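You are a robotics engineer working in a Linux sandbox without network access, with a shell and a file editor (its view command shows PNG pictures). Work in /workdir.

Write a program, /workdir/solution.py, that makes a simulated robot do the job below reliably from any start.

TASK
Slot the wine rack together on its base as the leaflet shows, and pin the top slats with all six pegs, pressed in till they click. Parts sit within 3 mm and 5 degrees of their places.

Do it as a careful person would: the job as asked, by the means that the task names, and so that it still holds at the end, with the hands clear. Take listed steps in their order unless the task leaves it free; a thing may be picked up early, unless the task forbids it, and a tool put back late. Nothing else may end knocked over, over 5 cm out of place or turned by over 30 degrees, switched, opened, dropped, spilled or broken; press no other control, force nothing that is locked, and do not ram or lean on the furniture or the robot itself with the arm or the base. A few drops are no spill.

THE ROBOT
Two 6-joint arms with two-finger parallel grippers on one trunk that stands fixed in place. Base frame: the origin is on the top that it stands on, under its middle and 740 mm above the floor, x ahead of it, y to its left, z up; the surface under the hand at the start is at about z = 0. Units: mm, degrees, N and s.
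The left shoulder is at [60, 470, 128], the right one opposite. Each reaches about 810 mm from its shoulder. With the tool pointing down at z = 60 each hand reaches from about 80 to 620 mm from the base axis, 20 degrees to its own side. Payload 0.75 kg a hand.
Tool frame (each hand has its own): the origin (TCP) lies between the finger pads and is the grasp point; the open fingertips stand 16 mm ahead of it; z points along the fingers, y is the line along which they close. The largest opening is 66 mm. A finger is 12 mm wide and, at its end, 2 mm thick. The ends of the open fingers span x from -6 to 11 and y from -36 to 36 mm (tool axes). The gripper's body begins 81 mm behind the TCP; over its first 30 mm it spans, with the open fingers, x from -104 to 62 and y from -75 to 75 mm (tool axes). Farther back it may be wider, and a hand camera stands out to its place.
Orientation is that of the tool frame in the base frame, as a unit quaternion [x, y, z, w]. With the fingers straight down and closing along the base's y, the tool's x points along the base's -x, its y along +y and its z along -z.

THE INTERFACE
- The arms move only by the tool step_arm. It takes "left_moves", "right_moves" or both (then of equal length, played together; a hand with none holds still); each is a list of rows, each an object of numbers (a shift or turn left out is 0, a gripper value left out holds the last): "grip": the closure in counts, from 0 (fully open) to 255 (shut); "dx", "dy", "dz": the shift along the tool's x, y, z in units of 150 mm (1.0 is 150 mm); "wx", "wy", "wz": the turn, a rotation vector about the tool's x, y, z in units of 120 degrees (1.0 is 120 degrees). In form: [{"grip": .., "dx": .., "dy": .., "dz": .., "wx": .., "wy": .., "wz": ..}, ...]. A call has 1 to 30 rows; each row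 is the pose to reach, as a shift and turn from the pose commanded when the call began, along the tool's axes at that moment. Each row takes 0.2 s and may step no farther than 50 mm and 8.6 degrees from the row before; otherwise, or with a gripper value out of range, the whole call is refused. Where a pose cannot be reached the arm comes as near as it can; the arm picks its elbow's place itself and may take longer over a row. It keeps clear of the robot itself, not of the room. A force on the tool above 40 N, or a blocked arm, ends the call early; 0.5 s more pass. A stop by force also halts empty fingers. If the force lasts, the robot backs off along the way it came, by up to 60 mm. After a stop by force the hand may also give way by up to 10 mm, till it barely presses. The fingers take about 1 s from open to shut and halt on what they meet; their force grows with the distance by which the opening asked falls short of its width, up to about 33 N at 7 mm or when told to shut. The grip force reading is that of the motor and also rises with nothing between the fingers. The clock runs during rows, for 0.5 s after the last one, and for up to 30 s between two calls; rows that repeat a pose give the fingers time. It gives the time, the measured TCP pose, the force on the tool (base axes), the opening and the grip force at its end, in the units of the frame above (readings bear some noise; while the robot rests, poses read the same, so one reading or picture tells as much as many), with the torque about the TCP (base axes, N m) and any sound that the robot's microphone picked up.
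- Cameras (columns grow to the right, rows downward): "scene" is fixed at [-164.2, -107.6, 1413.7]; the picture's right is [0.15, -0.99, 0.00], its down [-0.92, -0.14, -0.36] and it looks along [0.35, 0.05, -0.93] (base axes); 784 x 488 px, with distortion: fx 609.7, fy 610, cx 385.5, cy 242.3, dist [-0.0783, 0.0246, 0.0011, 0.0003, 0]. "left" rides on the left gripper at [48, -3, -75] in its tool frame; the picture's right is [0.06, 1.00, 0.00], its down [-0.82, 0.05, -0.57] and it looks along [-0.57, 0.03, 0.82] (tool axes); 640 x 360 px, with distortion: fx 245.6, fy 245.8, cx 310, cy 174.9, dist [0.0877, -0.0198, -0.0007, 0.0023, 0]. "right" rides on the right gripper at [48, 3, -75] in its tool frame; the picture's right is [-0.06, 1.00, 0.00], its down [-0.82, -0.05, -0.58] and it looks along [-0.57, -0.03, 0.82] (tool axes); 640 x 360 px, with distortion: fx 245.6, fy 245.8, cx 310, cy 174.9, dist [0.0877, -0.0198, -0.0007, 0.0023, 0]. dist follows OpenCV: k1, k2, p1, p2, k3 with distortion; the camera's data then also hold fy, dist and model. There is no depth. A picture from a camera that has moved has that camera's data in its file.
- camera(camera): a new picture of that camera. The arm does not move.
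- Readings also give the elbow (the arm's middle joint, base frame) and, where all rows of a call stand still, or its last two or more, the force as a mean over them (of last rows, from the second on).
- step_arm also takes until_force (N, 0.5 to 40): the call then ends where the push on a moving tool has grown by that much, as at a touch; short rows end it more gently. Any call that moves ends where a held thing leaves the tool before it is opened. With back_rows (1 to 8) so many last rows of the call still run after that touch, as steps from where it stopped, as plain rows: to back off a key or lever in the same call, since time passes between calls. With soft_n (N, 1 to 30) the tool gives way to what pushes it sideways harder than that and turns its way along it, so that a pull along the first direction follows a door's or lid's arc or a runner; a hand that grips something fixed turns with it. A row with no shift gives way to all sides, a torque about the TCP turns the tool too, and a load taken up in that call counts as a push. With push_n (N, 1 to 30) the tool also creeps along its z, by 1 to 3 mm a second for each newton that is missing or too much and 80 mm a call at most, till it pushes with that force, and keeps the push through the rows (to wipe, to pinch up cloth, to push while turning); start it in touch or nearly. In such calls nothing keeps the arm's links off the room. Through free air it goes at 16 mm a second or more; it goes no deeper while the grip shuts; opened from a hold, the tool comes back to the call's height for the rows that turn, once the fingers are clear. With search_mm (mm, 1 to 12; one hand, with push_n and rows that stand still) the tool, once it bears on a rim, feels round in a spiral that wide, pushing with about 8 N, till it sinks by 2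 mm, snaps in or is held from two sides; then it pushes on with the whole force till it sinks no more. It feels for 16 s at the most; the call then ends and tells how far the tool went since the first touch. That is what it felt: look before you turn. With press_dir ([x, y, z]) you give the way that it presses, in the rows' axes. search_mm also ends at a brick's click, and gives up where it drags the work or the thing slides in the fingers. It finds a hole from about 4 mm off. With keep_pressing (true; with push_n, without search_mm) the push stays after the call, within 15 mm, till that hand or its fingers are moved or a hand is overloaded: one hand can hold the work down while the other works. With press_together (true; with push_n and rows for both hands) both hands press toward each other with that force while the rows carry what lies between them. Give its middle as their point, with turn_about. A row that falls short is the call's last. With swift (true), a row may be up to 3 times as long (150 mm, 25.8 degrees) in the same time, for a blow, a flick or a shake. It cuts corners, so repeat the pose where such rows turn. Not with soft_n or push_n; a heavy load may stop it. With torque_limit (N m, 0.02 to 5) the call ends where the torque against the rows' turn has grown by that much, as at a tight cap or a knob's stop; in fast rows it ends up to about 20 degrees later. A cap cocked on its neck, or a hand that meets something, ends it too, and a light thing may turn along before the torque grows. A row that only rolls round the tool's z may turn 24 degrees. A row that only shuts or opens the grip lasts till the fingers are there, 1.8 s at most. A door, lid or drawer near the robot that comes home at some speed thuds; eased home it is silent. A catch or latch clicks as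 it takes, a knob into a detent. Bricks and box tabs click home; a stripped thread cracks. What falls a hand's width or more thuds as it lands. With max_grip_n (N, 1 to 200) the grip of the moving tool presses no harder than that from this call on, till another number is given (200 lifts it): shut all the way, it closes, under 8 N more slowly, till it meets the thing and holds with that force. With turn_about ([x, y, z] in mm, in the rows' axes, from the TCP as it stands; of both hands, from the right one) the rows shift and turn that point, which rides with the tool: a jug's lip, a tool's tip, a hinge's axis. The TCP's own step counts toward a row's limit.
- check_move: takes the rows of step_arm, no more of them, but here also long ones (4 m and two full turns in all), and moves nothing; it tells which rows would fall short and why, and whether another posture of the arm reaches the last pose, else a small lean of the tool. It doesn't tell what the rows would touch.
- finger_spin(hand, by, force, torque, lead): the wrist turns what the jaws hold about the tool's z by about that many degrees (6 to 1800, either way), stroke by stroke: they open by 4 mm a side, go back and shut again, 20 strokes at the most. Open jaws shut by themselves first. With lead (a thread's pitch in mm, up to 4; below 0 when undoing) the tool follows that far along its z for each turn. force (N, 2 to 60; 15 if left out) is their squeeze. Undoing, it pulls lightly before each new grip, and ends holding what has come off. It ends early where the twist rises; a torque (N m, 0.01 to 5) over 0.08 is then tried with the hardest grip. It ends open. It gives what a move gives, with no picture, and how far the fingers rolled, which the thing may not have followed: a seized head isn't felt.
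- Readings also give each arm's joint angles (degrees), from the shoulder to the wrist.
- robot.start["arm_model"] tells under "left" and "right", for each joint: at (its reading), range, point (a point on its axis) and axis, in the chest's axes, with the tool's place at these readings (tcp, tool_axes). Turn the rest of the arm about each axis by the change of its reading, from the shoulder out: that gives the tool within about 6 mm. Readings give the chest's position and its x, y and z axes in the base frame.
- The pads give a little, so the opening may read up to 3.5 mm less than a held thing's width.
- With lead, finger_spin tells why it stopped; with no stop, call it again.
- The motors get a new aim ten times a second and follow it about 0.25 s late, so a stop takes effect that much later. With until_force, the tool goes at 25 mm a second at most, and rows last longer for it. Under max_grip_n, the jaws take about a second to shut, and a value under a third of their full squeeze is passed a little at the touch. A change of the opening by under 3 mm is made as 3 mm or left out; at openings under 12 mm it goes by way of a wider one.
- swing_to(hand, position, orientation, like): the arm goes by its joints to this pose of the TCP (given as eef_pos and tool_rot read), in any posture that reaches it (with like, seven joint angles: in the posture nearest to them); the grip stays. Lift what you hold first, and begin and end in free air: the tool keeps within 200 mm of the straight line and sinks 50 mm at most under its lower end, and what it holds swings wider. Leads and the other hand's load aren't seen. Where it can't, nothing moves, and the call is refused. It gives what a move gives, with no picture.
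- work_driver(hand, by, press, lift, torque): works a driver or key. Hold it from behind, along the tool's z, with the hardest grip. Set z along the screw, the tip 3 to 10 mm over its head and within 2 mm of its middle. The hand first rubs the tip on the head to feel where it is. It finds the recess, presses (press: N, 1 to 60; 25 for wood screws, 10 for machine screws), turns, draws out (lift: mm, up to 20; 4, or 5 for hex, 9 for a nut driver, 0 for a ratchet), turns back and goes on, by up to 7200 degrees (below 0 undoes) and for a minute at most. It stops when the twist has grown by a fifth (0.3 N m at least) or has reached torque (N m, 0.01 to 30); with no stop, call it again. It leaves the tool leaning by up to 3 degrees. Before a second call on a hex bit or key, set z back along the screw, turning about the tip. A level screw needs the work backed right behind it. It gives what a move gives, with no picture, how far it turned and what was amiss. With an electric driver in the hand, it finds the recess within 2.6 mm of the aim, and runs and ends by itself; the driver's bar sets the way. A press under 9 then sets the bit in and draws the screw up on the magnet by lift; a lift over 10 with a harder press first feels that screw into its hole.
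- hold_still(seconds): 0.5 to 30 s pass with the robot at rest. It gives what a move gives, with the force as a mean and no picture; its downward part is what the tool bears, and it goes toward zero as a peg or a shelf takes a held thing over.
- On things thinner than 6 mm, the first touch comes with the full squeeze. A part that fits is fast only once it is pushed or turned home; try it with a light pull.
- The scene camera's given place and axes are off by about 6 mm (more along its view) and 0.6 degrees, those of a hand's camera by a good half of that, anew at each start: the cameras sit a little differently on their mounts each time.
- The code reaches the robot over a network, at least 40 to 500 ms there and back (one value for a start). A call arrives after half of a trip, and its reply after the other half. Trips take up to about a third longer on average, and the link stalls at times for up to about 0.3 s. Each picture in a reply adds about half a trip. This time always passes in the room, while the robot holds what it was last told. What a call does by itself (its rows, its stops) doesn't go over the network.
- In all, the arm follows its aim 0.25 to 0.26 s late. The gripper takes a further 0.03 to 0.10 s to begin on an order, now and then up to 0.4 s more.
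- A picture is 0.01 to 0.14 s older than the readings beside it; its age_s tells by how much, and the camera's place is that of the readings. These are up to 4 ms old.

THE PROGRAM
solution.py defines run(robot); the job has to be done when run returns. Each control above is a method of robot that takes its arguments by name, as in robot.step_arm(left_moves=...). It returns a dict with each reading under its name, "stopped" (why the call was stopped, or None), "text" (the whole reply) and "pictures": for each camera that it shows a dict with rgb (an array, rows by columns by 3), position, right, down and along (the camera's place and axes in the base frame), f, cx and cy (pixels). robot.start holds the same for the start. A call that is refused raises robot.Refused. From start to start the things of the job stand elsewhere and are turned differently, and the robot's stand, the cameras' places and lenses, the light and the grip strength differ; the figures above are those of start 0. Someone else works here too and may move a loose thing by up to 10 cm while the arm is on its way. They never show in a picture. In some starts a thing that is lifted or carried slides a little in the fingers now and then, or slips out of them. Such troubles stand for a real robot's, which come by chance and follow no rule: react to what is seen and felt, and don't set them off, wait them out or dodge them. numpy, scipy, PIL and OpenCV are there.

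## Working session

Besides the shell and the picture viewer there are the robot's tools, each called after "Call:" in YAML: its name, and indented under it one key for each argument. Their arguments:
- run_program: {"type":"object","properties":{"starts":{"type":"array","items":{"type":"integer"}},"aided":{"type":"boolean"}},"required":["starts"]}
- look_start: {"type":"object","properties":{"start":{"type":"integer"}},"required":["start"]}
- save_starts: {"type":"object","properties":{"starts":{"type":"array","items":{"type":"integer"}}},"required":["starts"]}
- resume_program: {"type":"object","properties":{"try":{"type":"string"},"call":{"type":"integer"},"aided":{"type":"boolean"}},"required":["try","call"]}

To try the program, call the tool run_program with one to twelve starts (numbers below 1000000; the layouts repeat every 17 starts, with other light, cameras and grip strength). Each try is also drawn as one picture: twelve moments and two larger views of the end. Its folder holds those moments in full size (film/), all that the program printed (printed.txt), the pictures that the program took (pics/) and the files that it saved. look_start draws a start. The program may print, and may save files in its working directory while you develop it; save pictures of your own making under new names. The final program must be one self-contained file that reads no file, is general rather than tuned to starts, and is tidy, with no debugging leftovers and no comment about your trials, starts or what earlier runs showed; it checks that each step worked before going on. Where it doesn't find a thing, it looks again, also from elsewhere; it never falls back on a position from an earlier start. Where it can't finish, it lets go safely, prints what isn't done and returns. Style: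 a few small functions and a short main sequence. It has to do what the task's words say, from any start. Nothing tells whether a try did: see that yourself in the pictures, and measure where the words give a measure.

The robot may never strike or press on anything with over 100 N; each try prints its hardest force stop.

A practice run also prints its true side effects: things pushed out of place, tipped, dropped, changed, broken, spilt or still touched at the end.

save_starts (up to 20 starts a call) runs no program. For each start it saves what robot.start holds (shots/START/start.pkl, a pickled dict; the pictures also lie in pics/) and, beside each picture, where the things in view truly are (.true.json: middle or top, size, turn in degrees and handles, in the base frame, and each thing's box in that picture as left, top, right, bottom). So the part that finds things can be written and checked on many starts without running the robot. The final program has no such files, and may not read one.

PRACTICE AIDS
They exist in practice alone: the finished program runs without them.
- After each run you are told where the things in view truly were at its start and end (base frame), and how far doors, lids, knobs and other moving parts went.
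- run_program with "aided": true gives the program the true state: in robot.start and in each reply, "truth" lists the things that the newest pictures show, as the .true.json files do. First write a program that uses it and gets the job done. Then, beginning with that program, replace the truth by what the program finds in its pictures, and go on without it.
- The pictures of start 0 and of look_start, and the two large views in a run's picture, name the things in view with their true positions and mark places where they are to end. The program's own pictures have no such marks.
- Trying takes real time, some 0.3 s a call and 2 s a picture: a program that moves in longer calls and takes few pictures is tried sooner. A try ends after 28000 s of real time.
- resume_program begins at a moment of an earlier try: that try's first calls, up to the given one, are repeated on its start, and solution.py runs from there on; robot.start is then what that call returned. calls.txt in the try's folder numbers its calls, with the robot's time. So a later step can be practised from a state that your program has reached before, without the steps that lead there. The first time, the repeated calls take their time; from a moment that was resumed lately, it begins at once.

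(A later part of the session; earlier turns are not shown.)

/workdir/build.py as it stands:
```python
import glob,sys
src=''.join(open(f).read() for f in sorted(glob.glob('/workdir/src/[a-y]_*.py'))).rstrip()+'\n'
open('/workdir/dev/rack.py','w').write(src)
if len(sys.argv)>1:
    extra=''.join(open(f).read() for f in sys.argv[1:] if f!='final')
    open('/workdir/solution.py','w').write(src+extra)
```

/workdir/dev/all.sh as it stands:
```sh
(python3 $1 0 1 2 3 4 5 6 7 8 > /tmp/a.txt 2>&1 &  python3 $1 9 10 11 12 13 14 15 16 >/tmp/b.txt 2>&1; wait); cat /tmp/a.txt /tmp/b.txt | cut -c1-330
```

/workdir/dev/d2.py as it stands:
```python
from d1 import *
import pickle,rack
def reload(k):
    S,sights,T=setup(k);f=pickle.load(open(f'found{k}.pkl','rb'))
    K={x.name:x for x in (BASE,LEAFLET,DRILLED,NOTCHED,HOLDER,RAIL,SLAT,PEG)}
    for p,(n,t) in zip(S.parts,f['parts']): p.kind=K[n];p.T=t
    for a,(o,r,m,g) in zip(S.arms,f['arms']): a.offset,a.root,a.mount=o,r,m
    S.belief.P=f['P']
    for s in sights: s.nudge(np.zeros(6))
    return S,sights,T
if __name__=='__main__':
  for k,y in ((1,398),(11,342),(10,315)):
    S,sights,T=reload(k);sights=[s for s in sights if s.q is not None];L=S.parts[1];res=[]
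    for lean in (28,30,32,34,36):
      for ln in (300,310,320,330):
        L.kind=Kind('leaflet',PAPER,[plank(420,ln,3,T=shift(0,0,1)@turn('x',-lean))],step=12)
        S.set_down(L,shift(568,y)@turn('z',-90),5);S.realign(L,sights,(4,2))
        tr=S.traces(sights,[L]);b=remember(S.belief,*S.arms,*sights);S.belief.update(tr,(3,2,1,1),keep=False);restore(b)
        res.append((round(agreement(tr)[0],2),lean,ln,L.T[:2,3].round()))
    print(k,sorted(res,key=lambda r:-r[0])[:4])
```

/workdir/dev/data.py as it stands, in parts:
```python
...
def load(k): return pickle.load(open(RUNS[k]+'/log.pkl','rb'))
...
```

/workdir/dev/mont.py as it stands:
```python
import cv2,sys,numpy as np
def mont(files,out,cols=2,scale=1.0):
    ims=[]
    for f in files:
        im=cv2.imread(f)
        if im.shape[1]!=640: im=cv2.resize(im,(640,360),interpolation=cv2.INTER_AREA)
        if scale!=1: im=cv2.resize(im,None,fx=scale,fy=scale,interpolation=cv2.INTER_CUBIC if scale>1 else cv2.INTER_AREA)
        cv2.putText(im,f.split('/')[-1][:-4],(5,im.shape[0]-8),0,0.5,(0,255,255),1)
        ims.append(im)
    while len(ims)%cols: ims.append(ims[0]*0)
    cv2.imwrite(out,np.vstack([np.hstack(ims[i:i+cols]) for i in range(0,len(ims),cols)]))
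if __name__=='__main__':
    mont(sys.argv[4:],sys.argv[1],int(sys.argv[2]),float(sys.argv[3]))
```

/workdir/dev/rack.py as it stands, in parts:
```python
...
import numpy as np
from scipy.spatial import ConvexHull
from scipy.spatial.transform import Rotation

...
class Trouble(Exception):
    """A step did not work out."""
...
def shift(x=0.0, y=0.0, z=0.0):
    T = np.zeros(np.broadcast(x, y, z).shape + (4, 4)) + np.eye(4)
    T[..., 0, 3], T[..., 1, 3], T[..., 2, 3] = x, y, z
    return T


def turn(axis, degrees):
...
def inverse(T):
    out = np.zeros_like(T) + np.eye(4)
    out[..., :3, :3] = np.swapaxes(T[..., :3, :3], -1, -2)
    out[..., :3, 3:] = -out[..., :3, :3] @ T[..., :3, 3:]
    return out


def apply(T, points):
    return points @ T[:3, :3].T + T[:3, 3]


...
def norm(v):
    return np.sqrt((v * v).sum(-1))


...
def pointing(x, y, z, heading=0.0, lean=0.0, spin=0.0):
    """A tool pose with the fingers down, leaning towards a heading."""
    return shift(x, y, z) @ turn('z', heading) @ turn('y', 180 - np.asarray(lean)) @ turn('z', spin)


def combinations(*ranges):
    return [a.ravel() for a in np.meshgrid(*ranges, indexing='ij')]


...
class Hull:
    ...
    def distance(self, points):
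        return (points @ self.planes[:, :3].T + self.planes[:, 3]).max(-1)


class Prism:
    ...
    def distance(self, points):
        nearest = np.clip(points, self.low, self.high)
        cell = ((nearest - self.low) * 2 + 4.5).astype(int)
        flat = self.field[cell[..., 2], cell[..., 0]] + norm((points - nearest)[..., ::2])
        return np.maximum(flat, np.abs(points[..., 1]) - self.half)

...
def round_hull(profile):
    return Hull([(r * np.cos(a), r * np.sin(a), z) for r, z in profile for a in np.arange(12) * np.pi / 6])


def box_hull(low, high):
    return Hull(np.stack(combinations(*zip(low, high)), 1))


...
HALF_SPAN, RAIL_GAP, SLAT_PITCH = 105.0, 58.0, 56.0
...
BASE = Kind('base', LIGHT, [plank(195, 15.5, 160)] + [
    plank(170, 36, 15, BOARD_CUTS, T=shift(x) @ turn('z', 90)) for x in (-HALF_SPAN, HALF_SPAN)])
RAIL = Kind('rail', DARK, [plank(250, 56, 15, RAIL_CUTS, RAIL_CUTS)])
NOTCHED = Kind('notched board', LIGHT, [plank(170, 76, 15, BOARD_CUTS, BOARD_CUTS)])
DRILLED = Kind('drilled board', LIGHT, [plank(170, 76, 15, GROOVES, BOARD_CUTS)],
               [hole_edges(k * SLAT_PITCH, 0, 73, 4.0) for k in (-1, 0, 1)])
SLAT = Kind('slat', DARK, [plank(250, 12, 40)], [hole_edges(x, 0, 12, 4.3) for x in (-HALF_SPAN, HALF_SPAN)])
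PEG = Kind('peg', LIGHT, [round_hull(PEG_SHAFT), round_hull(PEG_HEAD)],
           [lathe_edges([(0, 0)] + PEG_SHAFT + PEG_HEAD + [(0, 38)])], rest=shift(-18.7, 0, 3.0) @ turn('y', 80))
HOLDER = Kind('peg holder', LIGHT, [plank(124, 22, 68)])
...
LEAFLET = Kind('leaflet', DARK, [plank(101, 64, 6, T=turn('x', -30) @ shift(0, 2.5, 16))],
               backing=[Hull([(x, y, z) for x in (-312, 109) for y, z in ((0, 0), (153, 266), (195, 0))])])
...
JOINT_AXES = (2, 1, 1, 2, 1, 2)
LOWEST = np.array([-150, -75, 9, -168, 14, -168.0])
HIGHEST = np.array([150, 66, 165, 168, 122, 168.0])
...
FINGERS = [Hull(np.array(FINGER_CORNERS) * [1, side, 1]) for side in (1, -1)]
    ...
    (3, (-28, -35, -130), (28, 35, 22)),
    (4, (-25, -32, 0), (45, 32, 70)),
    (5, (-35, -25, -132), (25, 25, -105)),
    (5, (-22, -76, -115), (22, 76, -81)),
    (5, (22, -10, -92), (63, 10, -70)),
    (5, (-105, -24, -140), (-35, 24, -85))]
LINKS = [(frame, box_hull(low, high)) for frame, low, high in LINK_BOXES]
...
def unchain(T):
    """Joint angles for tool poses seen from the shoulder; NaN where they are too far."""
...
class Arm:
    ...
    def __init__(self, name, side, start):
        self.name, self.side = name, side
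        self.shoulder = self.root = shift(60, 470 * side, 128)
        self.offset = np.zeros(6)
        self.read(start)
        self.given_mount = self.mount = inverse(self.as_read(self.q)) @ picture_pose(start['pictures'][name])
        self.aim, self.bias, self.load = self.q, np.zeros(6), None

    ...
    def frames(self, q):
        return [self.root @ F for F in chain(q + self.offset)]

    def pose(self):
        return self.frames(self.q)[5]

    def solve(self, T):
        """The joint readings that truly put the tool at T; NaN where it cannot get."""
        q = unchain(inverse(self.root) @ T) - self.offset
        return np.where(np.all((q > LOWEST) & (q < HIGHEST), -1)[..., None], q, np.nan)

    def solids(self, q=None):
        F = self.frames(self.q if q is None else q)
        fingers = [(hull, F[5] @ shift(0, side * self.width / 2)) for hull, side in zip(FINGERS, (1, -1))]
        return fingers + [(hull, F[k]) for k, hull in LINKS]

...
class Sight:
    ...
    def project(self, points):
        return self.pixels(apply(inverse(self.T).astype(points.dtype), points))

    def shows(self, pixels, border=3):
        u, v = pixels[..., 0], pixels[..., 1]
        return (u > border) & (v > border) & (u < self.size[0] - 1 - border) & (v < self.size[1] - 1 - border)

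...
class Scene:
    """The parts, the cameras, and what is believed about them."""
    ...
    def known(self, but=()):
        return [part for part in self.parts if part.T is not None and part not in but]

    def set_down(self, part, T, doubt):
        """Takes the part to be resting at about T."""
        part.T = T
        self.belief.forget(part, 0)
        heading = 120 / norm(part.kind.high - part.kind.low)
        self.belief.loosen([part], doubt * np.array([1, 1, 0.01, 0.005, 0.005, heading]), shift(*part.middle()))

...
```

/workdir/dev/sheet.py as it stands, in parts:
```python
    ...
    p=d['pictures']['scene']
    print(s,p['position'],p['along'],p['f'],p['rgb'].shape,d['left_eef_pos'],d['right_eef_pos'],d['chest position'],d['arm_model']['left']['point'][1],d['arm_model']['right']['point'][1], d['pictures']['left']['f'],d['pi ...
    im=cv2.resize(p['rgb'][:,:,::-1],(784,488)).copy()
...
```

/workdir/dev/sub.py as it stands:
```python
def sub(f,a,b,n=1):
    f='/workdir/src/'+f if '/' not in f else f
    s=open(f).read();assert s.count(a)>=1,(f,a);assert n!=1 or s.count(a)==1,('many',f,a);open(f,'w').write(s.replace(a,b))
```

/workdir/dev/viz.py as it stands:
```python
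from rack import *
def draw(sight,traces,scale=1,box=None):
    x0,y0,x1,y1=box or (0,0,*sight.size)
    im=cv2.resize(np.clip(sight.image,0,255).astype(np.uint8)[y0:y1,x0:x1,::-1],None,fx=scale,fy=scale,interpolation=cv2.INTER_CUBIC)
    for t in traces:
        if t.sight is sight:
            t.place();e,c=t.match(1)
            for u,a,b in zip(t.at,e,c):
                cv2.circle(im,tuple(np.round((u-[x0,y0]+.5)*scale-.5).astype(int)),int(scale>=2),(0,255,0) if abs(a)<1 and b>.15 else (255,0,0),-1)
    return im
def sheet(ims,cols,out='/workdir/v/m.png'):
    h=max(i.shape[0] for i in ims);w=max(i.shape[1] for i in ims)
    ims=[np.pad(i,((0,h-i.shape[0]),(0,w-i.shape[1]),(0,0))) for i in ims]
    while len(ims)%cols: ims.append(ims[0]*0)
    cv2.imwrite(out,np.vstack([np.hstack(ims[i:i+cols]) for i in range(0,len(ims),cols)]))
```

```bash
cd /workdir/dev; python3 - <<'E'
from sub import sub
f='c_arm.py'
sub(f,"LOWEST = np.array([-150, -75, 9, -168, 14, -168.0])","LOWEST = np.array([-150, -75, 16, -168, 14, -168.0])")
sub(f,"""    (4, (-25, -32, 0), (45, 32, 70)),
    (5, (-35, -25, -132), (25, 25, -105)),
    (5, (-22, -76, -115), (22, 76, -81)),
    (5, (22, -10, -92), (63, 10, -70)),
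    (5, (-105, -24, -140), (-35, 24, -85))]""","""    (4, (-28, -34, -12), (45, 34, 70)),
    (5, (-35, -25, -132), (25, 25, -105)),
    (5, (-22, -76, -108), (22, 76, -78)),
    (5, (22, -10, -88), (61, 10, -66)),
    (5, (-105, -24, -140), (-35, 24, -88))]""")
sub(f,"self.aim, self.bias, self.load = self.q, np.zeros(6), None","self.load = self.grip = None")
sub('a_math.py',"from scipy.spatial import ConvexHull\n","from scipy.sparse.csgraph import dijkstra\nfrom scipy.spatial import ConvexHull\n")
E
cat > ../src/f_plan.py <<'E'
# ---------------------------------------------------------------- keeping clear

def cloud(hull, spacing):
    """Points spread over the skin of a convex solid."""
    corners = hull.corners
    points = (corners + np.linspace(0, 1, 41)[:, None, None, None] * (corners[:, None] - corners)).reshape(-1, 3)
    points = points[hull.distance(points) > -1]
    return np.vstack([corners, points[np.unique(np.round(points / spacing), axis=0, return_index=True)[1]]])


FINGER_CLOUDS = [cloud(hull, 11) for hull in FINGERS]
LINK_CLOUDS = [(frame, cloud(hull, 18 if frame == 5 else 32), 3 if frame == 5 else 10)
               for frame, hull in LINKS if frame > 1]
TABLE = [(box_hull((-60, -900, -300), (900, 900, -3)), np.eye(4))]
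FIXTURES = [(box_hull(low, high), np.eye(4)) for low, high in (
    ((815, -900, 0), (900, 900, 900)), ((-300, 780, 0), (900, 900, 900)), ((-300, -900, 0), (900, -780, 900)),
    ((-300, -50, 0), (48, 50, 900)), ((-300, -200, 250), (0, 200, 900)))] + [
    (round_hull(profile), shift(60, y)) for y in (470, -470) for profile in ([(112, 0), (112, 25)], [(75, 0), (75, 160)])]


def bodies(arm, q, opening):
    """The moving pieces of an arm in these postures, each as points, poses and extra room wanted."""
    F = arm.frames(q)
    out = [(points, F[5] @ shift(0, side * opening / 2), 0) for points, side in zip(FINGER_CLOUDS, (1, -1))]
    out += [(points, F[frame], extra) for frame, points, extra in LINK_CLOUDS]
    return out + ([(arm.load.kind.points, F[5] @ arm.grip, 0)] if arm.load else [])


class Room:
    """Posed solids to keep clear of."""

    def __init__(self, solids):
        self.solids = [solid for solid, _ in solids]
        self.into = inverse(np.array([T @ solid.T for solid, T in solids]))
        self.low, self.high = (np.array([[getattr(s, end)] for s in self.solids]) for end in ('low', 'high'))

    def gaps(self, pieces, enough=25.0):
        """How near the pieces come to anything, for each of their poses."""
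        gap = np.full(len(pieces[0][1]), enough)
        for points, poses, extra in pieces:
            middle = (points.min(0) + points.max(0)) / 2
            local = (poses @ np.r_[middle, 1] @ np.swapaxes(self.into, 1, 2))[..., :3]
            rough = norm(local - np.clip(local, self.low, self.high)) - norm(points - middle).max() - extra
            for k in np.flatnonzero((rough < gap).any(1)):
                near = np.flatnonzero((rough[k] < gap) & (gap > 0))
                A = self.into[k] @ poses[near]
                exact = self.solids[k].distance(points @ np.swapaxes(A[:, :3, :3], 1, 2) + A[:, None, :3, 3])
                gap[near] = np.minimum(gap[near], exact.min(1) - extra)
        return gap


LEVERS = np.array([10, 10, 8, 4, 5, 2.5])


def between(a, b, step=10.0):
    return np.linspace(a, b, 2 + int(norm((b - a) * LEVERS) / step))


def route(arm, goal, room):
    """Postures that lead the arm to the goal clear of the room."""
    random, ends = np.random.default_rng(0), np.array([arm.q, goal])
    end_gaps = room.gaps(bodies(arm, ends, arm.width))

    def clear(q):
        wanted = 0.8 * end_gaps - 1 + 0.1 * norm((q[:, None] - ends) * LEVERS)
        return room.gaps(bodies(arm, q, arm.width)) >= np.minimum(wanted.min(1), 20)

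    if clear(between(*ends)).all():
        return ends
    for spread in (0.6, 1.0, 1.5):
        q = ends[0] + np.clip(random.uniform(-0.3, 1.3, (200, 1)), 0, 1) * (ends[1] - ends[0])
        q += spread * random.normal([0, -18, 0, 0, 0, 0], [12, 14, 16, 10, 16, 25], (200, 6))
        q = q[np.all((q > LOWEST) & (q < HIGHEST), 1)]
        nodes = np.vstack([ends, q[clear(q)]])
        lengths, checked = norm((nodes[:, None] - nodes) * LEVERS) + 30, set()
        lengths = lengths ** 1.2
        for _ in range(120):
            before, way = dijkstra(lengths, indices=1, return_predecessors=True)[1], [0]
            while before[way[-1]] >= 0:
                way.append(before[way[-1]])
            for a, b in zip(way, way[1:]):
                if (a, b) not in checked and not clear(between(nodes[a], nodes[b])).all():
                    lengths[a, b] = lengths[b, a] = np.inf
                    break
                checked.add((a, b))
            else:
                if len(way) > 1:
                    return nodes[way]
                break
    raise Trouble('no way for the %s arm' % arm.name)


# ---------------------------------------------------------------- choosing grasps

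HOVER = 45.0


class Holds:
    """Ways to hold one kind of part: tool poses in the part's frame, with their openings and costs."""

    def __init__(self, thickness, tools, openings, costs, rough=False):
        self.thickness, self.tools, self.costs = thickness, tools, costs
        self.openings, self.rough = openings + 0 * costs, rough | np.zeros(len(costs), bool)


def plank_holds(thickness, offsets, height, depth, margin):
    x, lean, spin = combinations(offsets, np.arange(-60, 61, 10.0), (0, 180))
    z = height + 5.5 * np.abs(np.sin(np.radians(lean)))
    return Holds(thickness, pointing(x, 0, z, 0, lean, spin) @ shift(0, 0, -depth), thickness + 2 * margin,
                 (lean / 40) ** 2 + (x / 40) ** 2)


def peg_holds():
    """Pegs are held by the head. Held askew or leaning from the tip, one can only be brought nearer."""
    skew, lean, spin = combinations(np.arange(-90, 271, 15.0), np.arange(0, 56, 5.0), (0, 180))
    off = np.abs((skew + 90) % 180 - 90)
    at = apply(PEG.rest, np.array([0, 0, 1.0]) * np.interp(off, (15, 75), (33, 20))[:, None])
    height = 2 + 5.5 * np.sin(np.radians(lean))
    tools = pointing(at[:, 0], 0, height, 180 + skew, lean, spin) @ shift(0, 0, -16)
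    tools = tools @ shift(0, 0, np.minimum((8.7 - height) * np.tan(np.radians(lean)) * np.sin(np.radians(lean)), 4))
    tools[:, 2, 3] += height - (tools @ [0, 0, 16, 1])[:, 2]
    return Holds(16, inverse(PEG.rest) @ tools, np.interp(off, (0, 60), (28, 50)),
                 ((lean - 30 * (skew == 0)) / 40) ** 2 + np.interp(off, (0, 15, 60, 90), (0, 1, 6, 3)), skew != 0)


HOLDS = {RAIL: plank_holds(15, (0,), 34, 2, 6.5), SLAT: plank_holds(40, (-60, -30, 0, 30, 60), 2, 16, 4.5),
         PEG: peg_holds(), **dict.fromkeys((NOTCHED, DRILLED), plank_holds(15, (-25, 0, 25), 56, 2, 6.5))}


def rate(arm, tools, openings, room=None):
    """How awkward it is to come down to each of these tool poses; infinite where it cannot be done."""
    shape = tools.shape[:-2]
    q = arm.solve(shift(0, 0, np.linspace(0, HOVER, 3))[:, None] @ tools.reshape(-1, 4, 4))
    cost = (6 / (np.minimum(q - LOWEST, HIGHEST - q).min(0) + 3)).sum(1) + np.ptp(q, axis=0).max(1) / 30
    able = np.ptp(q, axis=0).max(1) < 35
    if room and able.any():
        opening = np.tile(np.broadcast_to(openings, shape).ravel()[able], 3)
        gap = room.gaps(bodies(arm, q[:, able].reshape(-1, 6), opening), 8.0).reshape(3, -1).min(0)
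        cost[able] += np.where(gap > 2.5, 2 / np.maximum(gap - 2, 0.5), np.inf)
    return np.where(able, cost, np.inf).reshape(shape)


def rate_holds(arm, kind, poses, room, chosen):
    """For each pose of a part and each hold, what it costs; holds not chosen are left infinite."""
    holds = HOLDS[kind]
    costs = np.full((len(poses), len(holds.costs)), np.inf)
    costs[:, chosen] = rate(arm, poses[:, None] @ holds.tools[chosen], holds.openings[chosen], room)
    return costs + holds.costs / 2


E
cat > ../src/g_rack.py <<'E'
# ---------------------------------------------------------------- the rack

def stage(kind, poses):
    return [(kind, T) for T in poses]


def board_slots(z):
    return shift(np.array([-HALF_SPAN, HALF_SPAN]), 0, z) @ turn('z', 90)


RAIL_ROWS, SLAT_ROWS = np.array([-RAIL_GAP, RAIL_GAP]), np.array([-SLAT_PITCH, 0, SLAT_PITCH])
STAGES = [(RAIL, shift(0, RAIL_ROWS, 20)), (NOTCHED, board_slots(60)), (RAIL, shift(0, RAIL_ROWS, 120)),
          (DRILLED, board_slots(160)), (SLAT, shift(0, SLAT_ROWS, 233)),
          (PEG, shift(*combinations((-HALF_SPAN, HALF_SPAN), SLAT_ROWS), 217))]
PEG_PROUD = 6.0


def turned_about(kind, T):
    """The poses in which a part of this kind is let go in the slot T."""
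    if kind is PEG:
        return T @ shift(0, 0, PEG_PROUD) @ turn('z', np.arange(0, 360, 15.0))
    return T @ turn('z', np.array([0, 180.0]))


def rack_solids(base, last_kind):
    """The rack as it will stand when the parts of this kind are due."""
    last = max(k for k, (kind, _) in enumerate(STAGES) if kind is last_kind)
    return [(solid, base.T @ T) for kind, slots in STAGES[:last + (last_kind is not PEG)] for T in slots
            for solid in kind.solids]


class Carry:
    """A plan to take a part with one hold and to let it go at a pose."""

    def __init__(self, cost, arm, part, hold, goal, slot=None):
        self.cost, self.arm, self.part, self.goal, self.slot = cost, arm, part, goal, slot
        self.tool, self.opening = HOLDS[part.kind].tools[hold], HOLDS[part.kind].openings[hold]


def cheapest(plans):
    return min((plan for plan in plans if plan and plan.cost < np.inf), key=lambda plan: plan.cost, default=None)


def rate_picks(scene, part, solids, rough=False):
    chosen = ~HOLDS[part.kind].rough | rough
    return {arm: rate_holds(arm, part.kind, part.T[None], scene.room(arm, solids), chosen)[0] for arm in scene.arms}


def rate_slot(scene, kind, slot, solids):
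    """For each arm and hold, the cost of the best way to put a part into this slot, and its pose then."""
    poses, out = turned_about(kind, scene.base.T @ slot), {}
    for arm in scene.arms:
        costs = rate_holds(arm, kind, poses, scene.room(arm, solids), ~HOLDS[kind].rough)
        out[arm] = costs.min(0), poses[costs.argmin(0)]
    return out


def plan_carry(scene, parts, slots):
    """The easiest way to get one of the parts into one of the slots, or else to where that is easier."""
    kind, solids, plans = parts[0].kind, scene.solids(), []
    places = [rate_slot(scene, kind, slot, solids) for slot in slots]
    for part in parts:
        for arm, pick in rate_picks(scene, part, solids).items():
            for slot, (place, poses) in zip(slots, (rated[arm] for rated in places)):
                hold = np.argmin(pick + place)
                plans.append(Carry(pick[hold] + place[hold], arm, part, hold, poses[hold], slot))
    best = cheapest(plans)
    if best and best.cost < 9:
        return best
    return cheapest([best] + [plan_relay(scene, part, places, scene.solids([part])) for part in parts])


def plan_relay(scene, part, places, later):
    """A move to a spot on the table from which, amid the later solids, the part can go to one of the places."""
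    kind, others = part.kind, scene.solids([part])
    picks = rate_picks(scene, part, scene.solids(), rough=True)
    onward = {arm: np.min([rated[arm][0] for rated in places], 0) for arm in scene.arms}
    x, y, heading = combinations(np.arange(110, 560, 35.0), np.arange(-420, 421, 35.0), np.arange(0, 360, 30.0))
    spots = shift(x, y) @ turn('z', heading) @ kind.rest
    gaps = Room(FIXTURES + others + later).gaps([(kind.points[::3], spots, 0)], 40.0)
    spots, crowding = spots[gaps > 14], 20 / gaps[gaps > 14]

    def legs(costs, solids):
        return np.array([cost + rate_holds(arm, kind, spots, solids and scene.room(arm, solids),
                                           np.isin(np.arange(len(cost)), np.argsort(cost)[:5]) & (cost < np.inf))
                         for arm, cost in costs.items()])

    best = np.argsort(legs(picks, None).min((0, 2)) + legs(onward, None).min((0, 2)) + crowding)[:150]
    spots, crowding = spots[best], crowding[best]
    first = legs(picks, others)
    total = first + (legs(onward, later).min((0, 2)) + crowding)[:, None]
    arm, spot, hold = np.unravel_index(np.argmin(total), total.shape)
    return Carry(0.7 * total.min() + 4, scene.arms[arm], part, hold, spots[spot])


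def plan_clearing(scene):
    """A move for a part that will be out of reach once the rack has grown, if there is one."""
    for part in scene.loose():
        order = [kind for kind, _ in STAGES]
        staying = [p for p in scene.known() if p.kind not in order or order.index(p.kind) > order.index(part.kind)]
        later = rack_solids(scene.base, part.kind) + [s for p in staying for s in p.solids()]
        if min(cost.min() for cost in rate_picks(scene, part, later, rough=True).values()) > 6:
            slots = [T for kind, slots in STAGES if kind is part.kind for T in slots]
            before = later[:len(later)] if part.kind is PEG else scene.base.solids()
            yield part, plan_relay(scene, part, [rate_slot(scene, part.kind, T, before) for T in slots], later)


E
python3 - <<'E'
from sub import sub
f='e_find.py'
sub(f,'''    def set_down(self, part, T, doubt):''','''    def loose(self):
        return [part for part in self.known() if part.kind in HOLDS and not part.seated]

    def solids(self, but=()):
        return [solid for part in self.known([*but, *(arm.load for arm in self.arms)]) for solid in part.solids()]

    def other(self, arm):
        return self.arms[arm is self.arms[0]]

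    def room(self, arm, solids, other_at=None):
        """What this arm has to keep clear of; the other arm is taken to be parked unless its posture is given."""
        other = self.other(arm)
        return Room(TABLE + FIXTURES + solids + other.solids(other.parked() if other_at is None else other_at))

    def set_down(self, part, T, doubt):''')
f='c_arm.py'
sub(f,'''    def solids(self, q=None):
        F = self.frames(self.q if q is None else q)''','''    def parked(self):
        return unchain(inverse(self.shoulder) @ pointing(270, 440 * self.side, 310, -60 * self.side, 5))

    def solids(self, q):
        F = self.frames(q)''')
E
cd ..; python3 build.py; cd dev; bash all.sh d1.py | grep -v '^  ' | cut -c1-150
cat > p1.py <<'E'
import os;os.environ['OMP_NUM_THREADS']=os.environ['OPENBLAS_NUM_THREADS']='1'
from rack import *
from data import *
import sys,time,pickle
np.set_printoptions(precision=0,suppress=True,linewidth=200)
def world(k):
    log=load(k);S=Scene(dict(log[0]['o'],pictures=log[0]['pics']));f=pickle.load(open(f'found{k}.pkl','rb'))
    K={x.name:x for x in (BASE,LEAFLET,DRILLED,NOTCHED,HOLDER,RAIL,SLAT,PEG)}
    for p,(n,t) in zip(S.parts,f['parts']): p.kind=K[n];p.T=t
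    for a,(o,r,m,g) in zip(S.arms,f['arms']): a.offset,a.root,a.mount=o,r,m;a.q=a.parked()
    return S
def lean(T): return np.degrees(np.arccos(-T[2,2]))
def do(S,c,tag=''):
    a=c.arm;a.width=c.opening;up=shift(0,0,HOVER);s=''
    try:
        route(a,a.solve(up@c.part.T@c.tool),S.room(a,S.solids()));a.q=a.solve(up@c.part.T@c.tool)
        a.load,a.grip=c.part,inverse(c.tool);a.width=HOLDS[c.part.kind].thickness
        n=len(route(a,a.solve(up@c.goal@c.tool),S.room(a,S.solids())))
    except Trouble as e: s='NOROUTE'
    a.load=None;a.q=a.parked()
    print('%s%s%s%.0f/%.0f%s'%(tag,a.name[0].upper(),c.part.kind.name[0]+('' if c.slot is not None else '>'),c.cost,lean(c.goal@c.tool),s),end=' ',flush=True)
    c.part.T=c.goal
    if c.slot is not None:
        c.part.seated=True
        if c.part.kind is PEG: c.part.T=S.base.T@c.slot
if __name__=='__main__':
  for k in map(int,sys.argv[1:]):
    S=world(k);t0=time.time();print(k,end=': ')
    for kind,slots in STAGES:
        free=list(slots)
        if kind is not PEG:
          for part,c in plan_clearing(S):
            if c.cost<np.inf: do(S,c,'*')
            else: print('*stuck',part.kind.name[0],part.T[:2,3],end=' ')
        for n in range(20):
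            if not free: break
            parts=[p for p in S.loose() if p.kind is kind]
            c=parts and plan_carry(S,parts,free)
            if not c: print('FAIL',kind.name,[p.T[:2,3] for p in parts],end=' ');break
            do(S,c);free=[T for T in free if T is not c.slot]
    print('%.0fs'%(time.time()-t0))
E
timeout 300 python3 p1.py 0
```

```text
0 base [-1.4  0.1 -0.1] [-0.2  0. ] [] 3.8 13.6 scene 0.83 [array([565.7, 294.7])]
rej rail 0.14 rej slat 0.26 rej peg 0.44 rej peg 0.23 1 base [2.8 0.3 0.1] [ 1.4 -0.7] [] 5.7 19.8 scene 0.88 [array([563.9, 401.4])]
2 base [-1.  -0.6 -0. ] [-0.  -0.3] [] 5.7 15.3 scene 0.82 [array([565., 350.])]
3 base [ 7.4  0.1 -0.2] [ 8.  -0.4] [] 4.3 15.3 scene 0.85 [array([567.7, 266.6])]
rej rail 0.13 4 base [ 0.9 -3.   0.1] [ 0.3 -4.1] [('slat', array([207.,  44.])), ('peg', array([578., -16.]))] 3.8 18.4 scene 0.80 [array([562.8, 249
5 base [ 2.3 -0.2 -0.3] [ 2.4 -1.1] [] 4.8 14.6 scene 0.87 [array([549.3, 352.7])]
rej peg 0.35 6 base [ 0.3  3.1 -0.1] [1.7 2.7] [] 4.6 17.6 scene 0.81 [array([549.1, 294.8])]
7 base [ 1.3  1.2 -0.1] [1.  1.2] [] 6.3 15.1 scene 0.86 [array([520.9, 346.2])]
8 base [-1.8  2.9 -0.2] [0.3 2.7] [] 3.9 13.6 scene 0.83 [array([559.9, 358.1])]
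rej peg 0.28 rej peg 0.27 9 base [-2.  -0.9 -0.1] [-3.4 -1.4] [] 5.3 16.5 scene 0.84 [array([563.9, 339.7])]
10 base [ 0.2  0.3 -0.1] [-0.8  0.2] [] 4.1 13.6 scene 0.83 [array([570.2, 299.4])]
11 base [1.4 4.4 0.3] [1.4 4.5] [] 6.1 15.4 scene 0.85 [array([570.3, 357.7])]
12 base [ 2.1 -1.2  0.1] [ 0.6 -1.8] [] 4.3 15.4 scene 0.85 [array([541. , 394.2])]
13 base [ 1.4 -1.3 -0.1] [ 1.1 -1.3] [] 5.9 14.8 scene 0.54 [array([569.6, 367.3])]
rej peg 0.4 14 base [2.8 0.8 0.2] [4.4 1.3] [] 4.3 17.0 scene 0.86 [array([518.3, 512.5])]
rej rail 0.25 rej slat 0.14 rej peg 0.15 15 base [ 2.6 -3.4  0.3] [ 2.8 -3.9] [] 6.5 21.3 scene 0.81 [array([566.9, 246.3])]
rej peg 0.43 16 base [ 2.8 -0.5 -0.2] [ 2.  -1.9] [] 6.1 17.5 scene 0.80 [array([536. , 316.8])]
0: *stuck n [ 322. -264.] Lr2/0 Lr3/10 *stuck n [ 322. -264.] Rn2/0 FAIL notched board [array([ 322., -264.])] *stuck n [ 322. -264.] Lr3/10 Lr3/20 *stuck n [ 322. -264.] Rd3/10 Rd>9/0 Ld3/10 Ls3/20 Rs4/30 Ls5/30NOROUTE Rp3/55 Rp3/45 Rp>8/15 Rp3/45 Rp>9/15 Rp3/50 Rp>10/40 Rp3/50 Rp>12/55NOROUTE Lp3/55 17s
```

```bash
cd /workdir/dev; python3 - <<'E'
from sub import sub
f='f_plan.py'
sub(f,'''def plank_holds(thickness, offsets, height, depth, margin):
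    x, lean, spin = combinations(offsets, np.arange(-60, 61, 10.0), (0, 180))
    z = height + 5.5 * np.abs(np.sin(np.radians(lean)))
    return Holds(thickness, pointing(x, 0, z, 0, lean, spin) @ shift(0, 0, -depth), thickness + 2 * margin,
                 (lean / 40) ** 2 + (x / 40) ** 2)
''','''def upright_holds(height, offsets):
    """Rails and boards are held by their faces; where it is tight, nearer to the top and opened less."""
    x, lean, spin, tight = combinations(offsets, np.arange(-60, 61, 10.0), (0, 180), (0, 1))
    return Holds(15, pointing(x, 0, height - 17 + 5 * tight, 0, lean, spin) @ shift(0, 0, -5 * tight), 28 - 5 * tight,
                 (lean / 40) ** 2 + (x / 40) ** 2 + 2 * tight)


def slat_holds():
    x, lean, spin = combinations((-60, -30, 0, 30, 60), np.arange(-60, 61, 10.0), (0, 180))
    tips = pointing(x, 0, 2 + 5.5 * np.abs(np.sin(np.radians(lean))), 0, lean, spin)
    return Holds(40, tips @ shift(0, 0, -16), 49, (lean / 40) ** 2 + (x / 40) ** 2)
''')
sub(f,'''    height = 2 + 5.5 * np.sin(np.radians(lean))
    tools = pointing(at[:, 0], 0, height, 180 + skew, lean, spin) @ shift(0, 0, -16)
    tools = tools @ shift(0, 0, np.minimum((8.7 - height) * np.tan(np.radians(lean)) * np.sin(np.radians(lean)), 4))
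    tools[:, 2, 3] += height - (tools @ [0, 0, 16, 1])[:, 2]
''','''    beyond = (6.7 - 5.5 * np.sin(np.radians(lean))) / np.cos(np.radians(lean))
    tools = pointing(at[:, 0], 0, 8.7, 180 + skew, lean, spin) @ shift(0, 0, beyond - 16)
''')
sub(f,'''HOLDS = {RAIL: plank_holds(15, (0,), 34, 2, 6.5), SLAT: plank_holds(40, (-60, -30, 0, 30, 60), 2, 16, 4.5),
         PEG: peg_holds(), **dict.fromkeys((NOTCHED, DRILLED), plank_holds(15, (-25, 0, 25), 56, 2, 6.5))}''',
'''HOLDS = {RAIL: upright_holds(55, (0,)), SLAT: slat_holds(), PEG: peg_holds(),
         **dict.fromkeys((NOTCHED, DRILLED), upright_holds(76, (-25, 0, 25)))}''')
E
cd ..; python3 build.py; cd dev; sed -i "s/    except Trouble as e: s='NOROUTE'/    except Trouble as e: s='NOROUTE%d'%(a.load is not None)/" p1.py; bash all.sh p1.py >/dev/null; cat /tmp/a.txt /tmp/b.txt
```

```text
0: Lr2/0 Lr3/10 Rn2/0 Rn8/60 Lr3/10 Lr3/20 Rd3/10 Rd>8/10NOROUTE1 Ld3/10 Ls3/20 Rs4/30 Ls5/30 Rp3/50 Rp3/40 Rp>9/15 Rp3/40 Rp>9/15 Rp3/45 Rp>10/40 Rp4/50 Rp>12/55NOROUTE1 Lp3/45 19s
1: *Lp>11/40 *Lp>9/10 Lr2/0 Lr2/0 Ln2/0 Ln3/10 Lr5/30 Lr3/0 Ld3/20 Rd5/50 Ls3/10 Ls3/20 Rs>9/0 Ls3/10 Lp3/40 Lp3/35 Lp>9/25NOROUTE1 Lp3/35 Lp>10/45NOROUTE1 Lp3/35 Rp>12/40 Rp3/45 Rp>13/40 Lp3/40NOROUTE0 33s
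2: Lr2/0 Lr3/10 Rn2/0 Ln3/30 Lr3/10 Lr3/30 Rd3/20 Rd>8/10 Ld2/10 Ls3/10 Ls4/20 Rs6/40 Rp3/40 Rp3/45 Rp4/55 Rp5/70 Lp>11/25 Lp3/40 Rp>14/50 Lp3/50 10s
3: *Rp>9/20 Lr3/10 Lr3/20 Rn2/0 Rn4/40 Lr3/20 Lr3/30 Rd3/20 Rd5/50 Rs3/20 Ls4/40 Rs4/30 Rp3/35 Rp3/45 Rp3/40 Rp4/60 Rp>9/15 Rp3/45 Rp>13/50NOROUTE1 Lp3/45 13s
4: Lr2/10 Lr3/20 Rn2/0 Rn>8/0 Ln2/10 Lr3/10 Lr3/30 Rd3/10 Rd>8/0 Ld3/10 Ls3/20 Rs4/40 Rs4/30NOROUTE1 Rp4/75 Rp4/75 Rp>9/15 Rp3/35 Rp>9/15 Lp3/40 Rp>10/40NOROUTE1 Lp3/40 Rp>13/45NOROUTE1 Lp3/40 24s
5: *Lp>12/25 *stuck p [604.  28.] Lr2/0 Lr2/10 *stuck p [604.  28.] Ln6/20 Rn3/30 *stuck p [604.  28.] Lr3/10 Lr3/20 *stuck p [604.  28.] Ld4/40 Rd4/40 *stuck p [604.  28.] Ls3/20 Ls4/10 Rs>9/0 Ls4/30 Lp3/40 Rp4/60 Rp4/40 Rp>9/25 Lp3/40 Rp>12/40 Lp3/35 FAIL peg [array([604.,  28.])] 18s
6: Lr2/0 Lr3/20 Rn3/10 Rn4/30 Lr3/10 Lr>9/10 Rr3/20 Rd3/20 Rd4/50 Ls3/20 Rs4/30 Rs>10/0NOROUTE0 Rs5/30 Rp4/70 Rp4/70 Rp>9/0 Rp3/40 Rp>9/15 Rp3/40 Rp>9/15 Rp3/45 Rp>10/35NOROUTE1 Lp3/40 20s
7: Lr2/0 Lr3/10 Rn2/0 Ln4/30 Lr3/10 Lr3/30 Rd3/20 Rd>8/10 Ld3/10 Ls3/20 Ls4/30 Rs7/40 Rp3/35 Rp3/35 Rp3/30NOROUTE0 Rp4/55 Lp4/80 Rp>10/30 Lp3/40NOROUTE0 17s
8: Lr2/0 Lr2/0 Ln2/10 Ln3/20 Lr2/0 Lr3/20 Ld3/20 Ld6/30 Ls3/10 Ls3/20 Rs>9/10 Ls3/10 Rp3/40 Rp3/50 Rp4/70 Rp6/60 Rp>9/25 Lp3/40 Rp>11/40 Lp3/35 11s
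9: *Rs>10/10 *stuck p [696. -85.] Lr2/0 Lr2/10 *stuck p [696. -85.] Rn3/10 Ln3/0 *stuck p [696. -85.] Lr2/0 Lr3/20 *stuck p [696. -85.] Rd3/20 Rd>8/10 Ld2/10 *stuck p [696. -85.] Ls3/20 Rs6/40 Rs6/40 Rp3/35 Rp4/55 Rp>9/15 Rp3/40 Rp>9/30 Lp3/35NOROUTE1 Rp>11/30NOROUTE1 Lp3/45 FAIL peg [array([696., -85.])] 24s
10: Lr2/10 Lr3/20 Rn2/0 Rn5/50 Lr3/10 Lr3/30 Rd3/10 Rd>8/10 Ld3/10 Rs3/20 Ls4/30 Ls5/30 Lp4/60 Lp>9/30 Lp3/40 Rp>9/5 Rp3/40 Rp>11/25 Rp3/45 Rp>12/45 Rp3/40 Rp>13/40 Rp4/50 19s
11: Lr2/0 Lr2/0 Rn5/0 Ln3/30 Lr3/0 Lr3/10 Rd3/20 Rd>8/10 Ld3/10 Ls3/10 Ls4/30 Rs5/30 Rp3/60 Rp3/50 Rp4/75 Rp4/65 Lp6/50 Rp>9/20NOROUTE1 Lp3/45NOROUTE0 15s
12: *Lp>10/25 *Lp>10/30 Lr2/0 Lr2/10 Rn3/10 Ln4/40 Lr2/0 Lr3/10 Rd4/30 Rd>8/0 Ld2/10 Ls3/10 Ls4/10 Rs>9/0 Ls4/30 Lp3/40 Rp3/40 Rp3/50 Rp4/50 Lp4/55 Rp>9/50 Lp3/35 20s
13: *Ls>9/0 Lr2/0 Lr3/10 Ln2/10 Rn3/10 Lr3/10 Lr3/20 Rd3/20 Rd>8/0 Ld2/10 Ls3/20 Ls4/20 Rs7/40 Rp3/45NOROUTE0 Rp3/55 Lp4/70 Rp>9/30 Rp3/40 Rp>10/40 Lp3/40 Lp>12/35 Lp3/40 17s
14: *Rp>10/45 *Lp>9/15 Lr2/0 Lr2/0 Ln3/10 Ln4/30 Lr3/0 FAIL rail [array([185., 484.])] Ld3/30 Rd4/50 Ls3/10 Ls3/20 Rs>9/0 Ls3/10 Lp3/40 Rp3/40 Lp3/40 Rp3/45 Rp3/50 Rp>9/30 Lp3/40 12s
15: Lr3/10 Lr3/30 Rn3/10 Rn>9/0 Ln2/10 Lr3/20 Lr>8/10 Lr>8/0 Lr>8/0 Lr>8/0 Lr>8/0 Lr>8/0 Lr>8/0 Lr>8/0 Lr>8/0 Lr>8/0 Lr>8/0 Lr>8/0 Lr>8/0 Lr>8/0 Lr>8/0 Lr>8/0 Lr>8/0 Lr>8/0 Lr>8/0 Rd3/20 Rd6/60 Ls4/40 Rs7/40 Rs>11/0 Ls7/40 Rp3/45 Rp3/55 Rp4/75 Rp4/70 Rp>11/20 Lp3/40 Rp>13/45 Lp3/40 24s
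16: *Lp>9/40 *Rp>9/40 Lr2/0 Lr3/20 Rn2/0 Rn8/60 Lr3/10 Lr3/20 Rd3/10 Rd>8/10NOROUTE1 Ld3/10 Ls3/20 Ls4/30 Rs5/30 Lp3/35 Rp3/40 Rp4/35 Rp4/75 Rp7/50 Rp>13/45 Lp3/35 16s
```

```bash
cd /workdir/dev; cat > p2.py <<'E'
from p1 import *
from viz import sheet
def plot(S,extra=()):
    im=np.full((700,520,3),255,np.uint8)
    f=lambda P:np.round(np.c_[P[:,0]*.6+20,350-P[:,1]*.6]).astype(np.int32)
    for s,T in FIXTURES: cv2.polylines(im,[cv2.convexHull(f(apply(T,s.corners)))],True,(180,180,180))
    for p in S.known():
        if p.kind is PEG:
            for s in p.kind.solids: cv2.fillConvexPoly(im,cv2.convexHull(f(apply(p.T,s.corners))),(0,0,255))
        else: cv2.polylines(im,[cv2.convexHull(f(apply(p.T,p.kind.points)))],True,(0,120,200) if p.kind.colour==0 else (0,0,0))
    return im
if __name__=='__main__':
    ims=[]
    for k in map(int,sys.argv[1:]):
        im=plot(world(k));cv2.putText(im,str(k),(470,30),0,1,(0,0,0));ims.append(im)
    sheet(ims,3)
    m=load(0)[0]['o']['arm_model']['right']
    print([ (j['at'],j['range']) for j in (m['joints'] if 'joints' in m else m)],world(0).arms[1].q)
E
python3 p2.py 5 9 14 1 4 15; python3 mont.py 2>&1 | tail -1; ls ../runs/007_start31/pics | head -30
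```

```text
IndexError: list index out of range
000_left.json
000_left.png
000_right.json
000_right.png
000_scene.json
000_scene.png
004_left.json
004_left.png
005_right.json
005_right.png
008_left.json
008_left.png
009_right.json
009_right.png
011_left.json
011_left.png
012_right.json
012_right.png
015_left.json
015_left.png
016_right.json
016_right.png
018_left.json
018_left.png
019_right.json
019_right.png
020_scene.json
020_scene.png
022_left.json
022_left.pngTraceback (most recent call last):
  File "/workdir/dev/p2.py", line 18, in <module>
    print([ (j['at'],j['range']) for j in (m['joints'] if 'joints' in m else m)],world(0).arms[1].q)
             ~^^^^^^
TypeError: string indices must be integers, not 'str'
```

View /workdir/v/m.png

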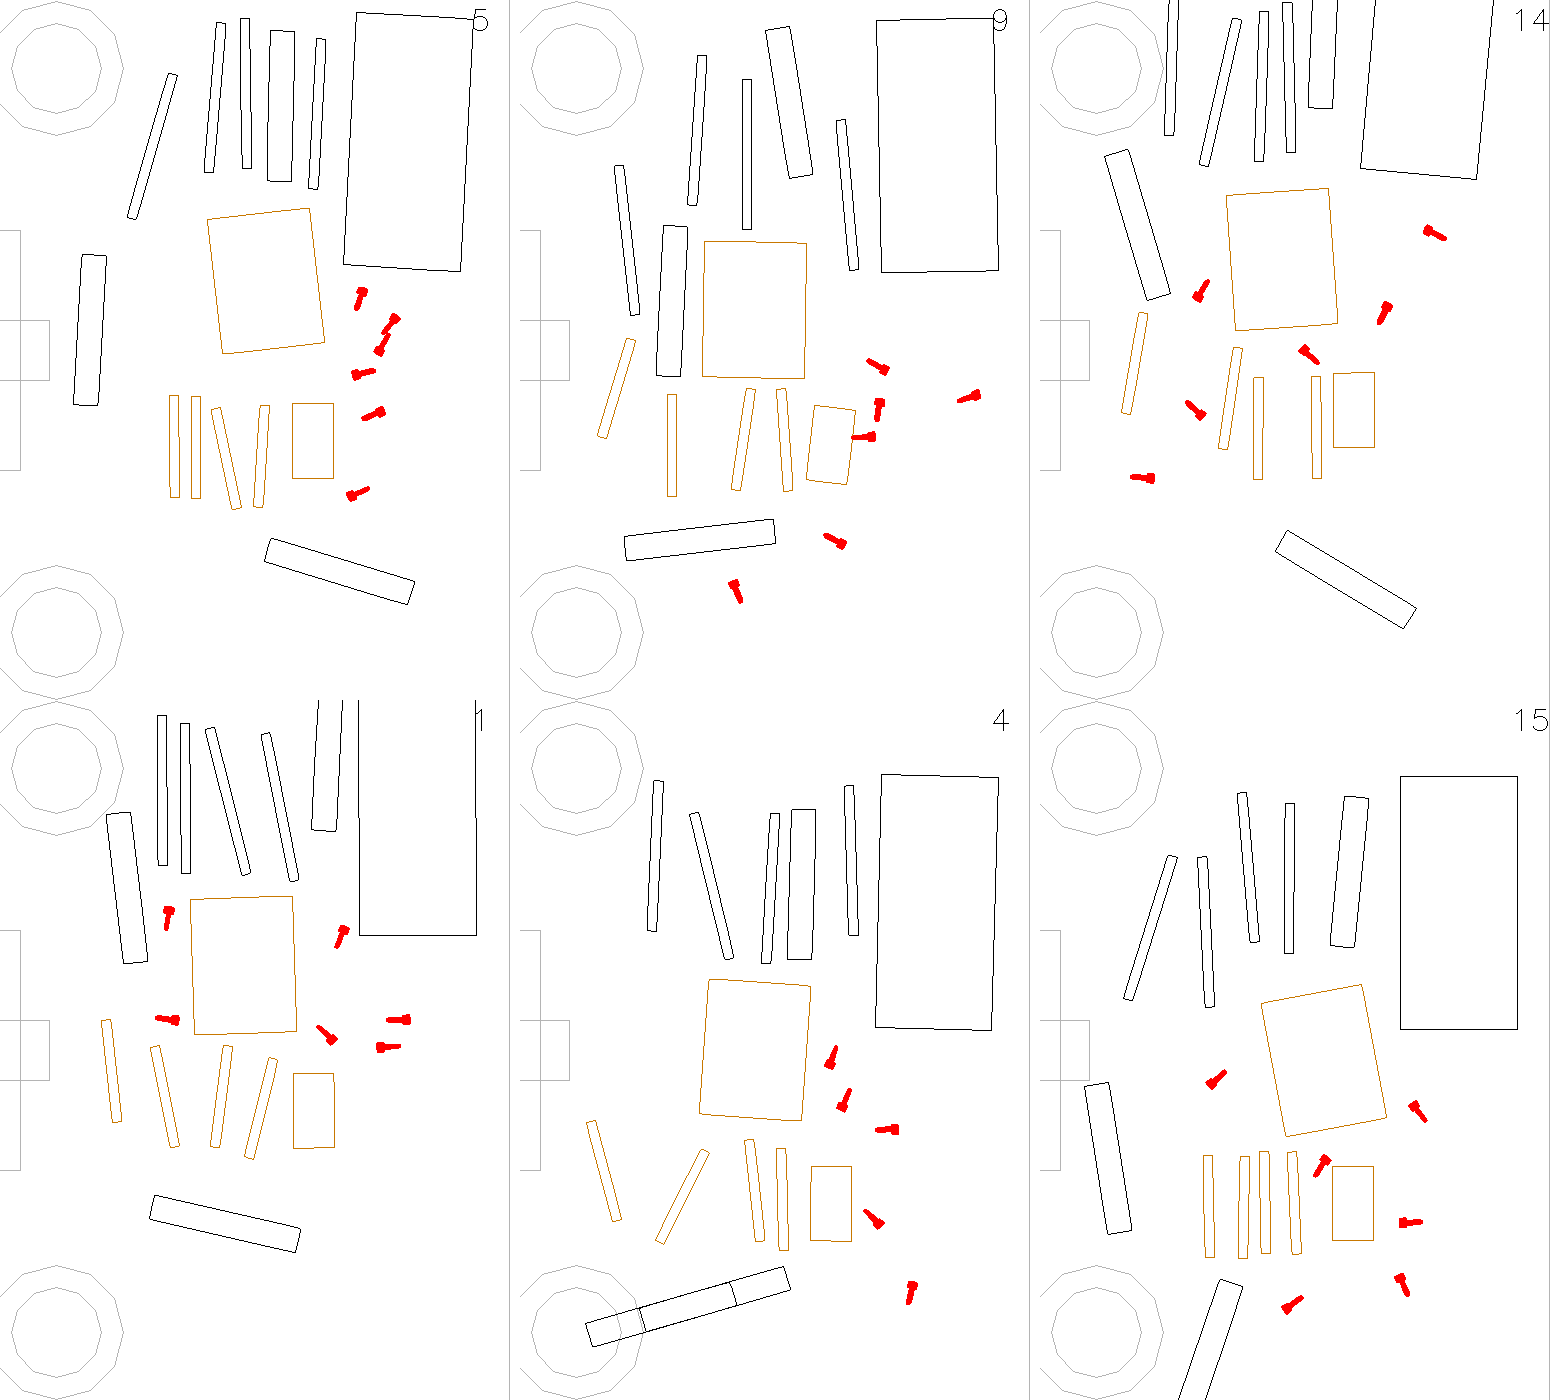

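```bash
cd /workdir/dev; python3 - <<'E'
from p1 import *
np.set_printoptions(precision=1)
o=load(0)[0]['o'];print(o['arm_model']['right']);print(o['right_joint angles'],Scene(dict(o,pictures=load(0)[0]['pics'])).arms[1].q)
print(np.array([a.offset for k in range(17) for a in world(k).arms]).T)
E
```

```text
{'at': [32.76, 4.95, 0.0, 86.2, 0.03, 89.47, 32.7], 'range': [[-175.0, 175.0], [-104.0, 70.0], [0.0, 0.0], [2.0, 178.0], [-175.0, 175.0], [-105.0, 126.0], [-175.0, 175.0]], 'point': [[60.0, -470.0, -48.0], [60.0, -470.0, 0.0], [60.0, -470.0, 0.0], [131.7, -423.9, 293.8], [299.8, -315.7, 289.8], [383.9, -261.6, 287.8], [382.9, -262.2, 183.1]], 'axis': [[0.0, 0.0, 1.0], [-0.5411, 0.841, 0.0], [0.0, 0.0, 0.0], [-0.5411, 0.841, 0.0], [0.8408, 0.541, -0.02], [-0.5411, 0.841, 0.0005], [-0.0092, -0.0054, -0.9999]], 'slides': [False, False, False, False, False, False, False], 'tcp': [382.1, -262.7, 88.1], 'tool_axes': [[-1.0, -0.0001, 0.0084], [-0.0001, 1.0, -0.0054], [-0.0084, -0.0054, -1.0]]}
[32.8, 4.9, 0.0, 86.2, 0.0, 89.5, 32.7] [32.8  4.8 86.3 -0.  89.4 32.8]
[[-1.5  0.2  0.9  1.1 -0.2  0.1  0.5  1.7  0.  -0.6 -0.6  0.5 -0.7 -0.3 -1.  -0.4  1.2 -1.2  0.9  1.3 -0.5  1.5 -1.2 -0.9  0.7  0.7  0.5 -2.3 -1.7  0.6 -0.5  0.5  0.1  0.3]
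 [ 0.3  0.4 -0.3  0.7  0.1 -0.4  0.3 -0.   0.1  0.6 -0.1  0.6 -0.   0.3  0.3  0.1  0.   0.5 -0.1  0.4  0.2  0.1  0.2  0.1  0.1  0.6  0.2 -0.  -0.2  0.2 -0.   0.4  0.3  0.5]
 [ 0.2 -0.6  0.4 -0.8  0.1 -0.3  0.2 -0.8  0.3 -0.5 -0.1 -0.3  0.1 -0.2 -0.3 -0.2 -0.   0.2 -0.3 -0.1 -0.2 -0.1 -0.5 -0.  -0.1 -0.5 -0.1 -0.5  0.1 -0.  -0.2  0.   0.2 -0.2]
 [ 4.4 -0.9 -2.  -2.1  0.2 -0.7 -0.5 -4.4 -1.4  0.2  2.  -1.5  2.6  1.4  2.4  0.6 -2.8  4.4 -1.8 -3.4  1.6 -4.8  3.5  2.3 -2.3 -2.5 -2.5  6.   4.9 -2.2  1.2 -2.1  0.4 -0.3]
 [ 0.5  1.7  2.2 -2.2  0.9  1.5 -1.9 -1.9 -0.7  1.3 -1.4 -0.2 -0.3 -0.2 -0.8  0.6  0.4 -0.5  2.  -1.2  0.5 -0.7 -1.1  0.9 -0.3  0.  -0.7  1.6 -0.5 -0.2  0.1 -0.3 -0.9 -1.2]
 [-0.3  2.1 -0.4 -1.5 -0.7  2.   1.9  3.9  4.8  3.4  1.9  2.1  0.5 -0.6  1.4 -3.4  2.1 -1.  -1.   1.5  0.2 -3.2 -3.3 -0.4  3.7  1.1  1.  -1.  -2.7 -0.5 -0.8 -1.1  0.2  0.6]]
```

```bash
cd /workdir/dev; cat > d5.py <<'E'
from d2 import *
S,sights,T=reload(14);ims=[]
for s in sights:
    if s.q is None or (s.owner is S.arms[0] and s.shows(s.project(np.array([[120,470,60.]])),-40)[0] and apply(inverse(s.T),np.array([120,470,60.]))[2]>0):
        im=draw(s,[])
        for h,A in FIXTURES[5:7]+S.arms[0].solids(s.postures[0][1])[2:3]:
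            P=apply(A,h.corners)
            if (apply(inverse(s.T),P)[:,2]>20).all():
                for u in s.project(P): cv2.circle(im,tuple(np.round(u).astype(int)),2,(0,255,0),-1)
        ims.append(im)
print(len(ims));sheet([np.uint8((i/255.)**.6*255) for i in ims[:6]],2)
E
python3 d5.py
```

```text
6
```

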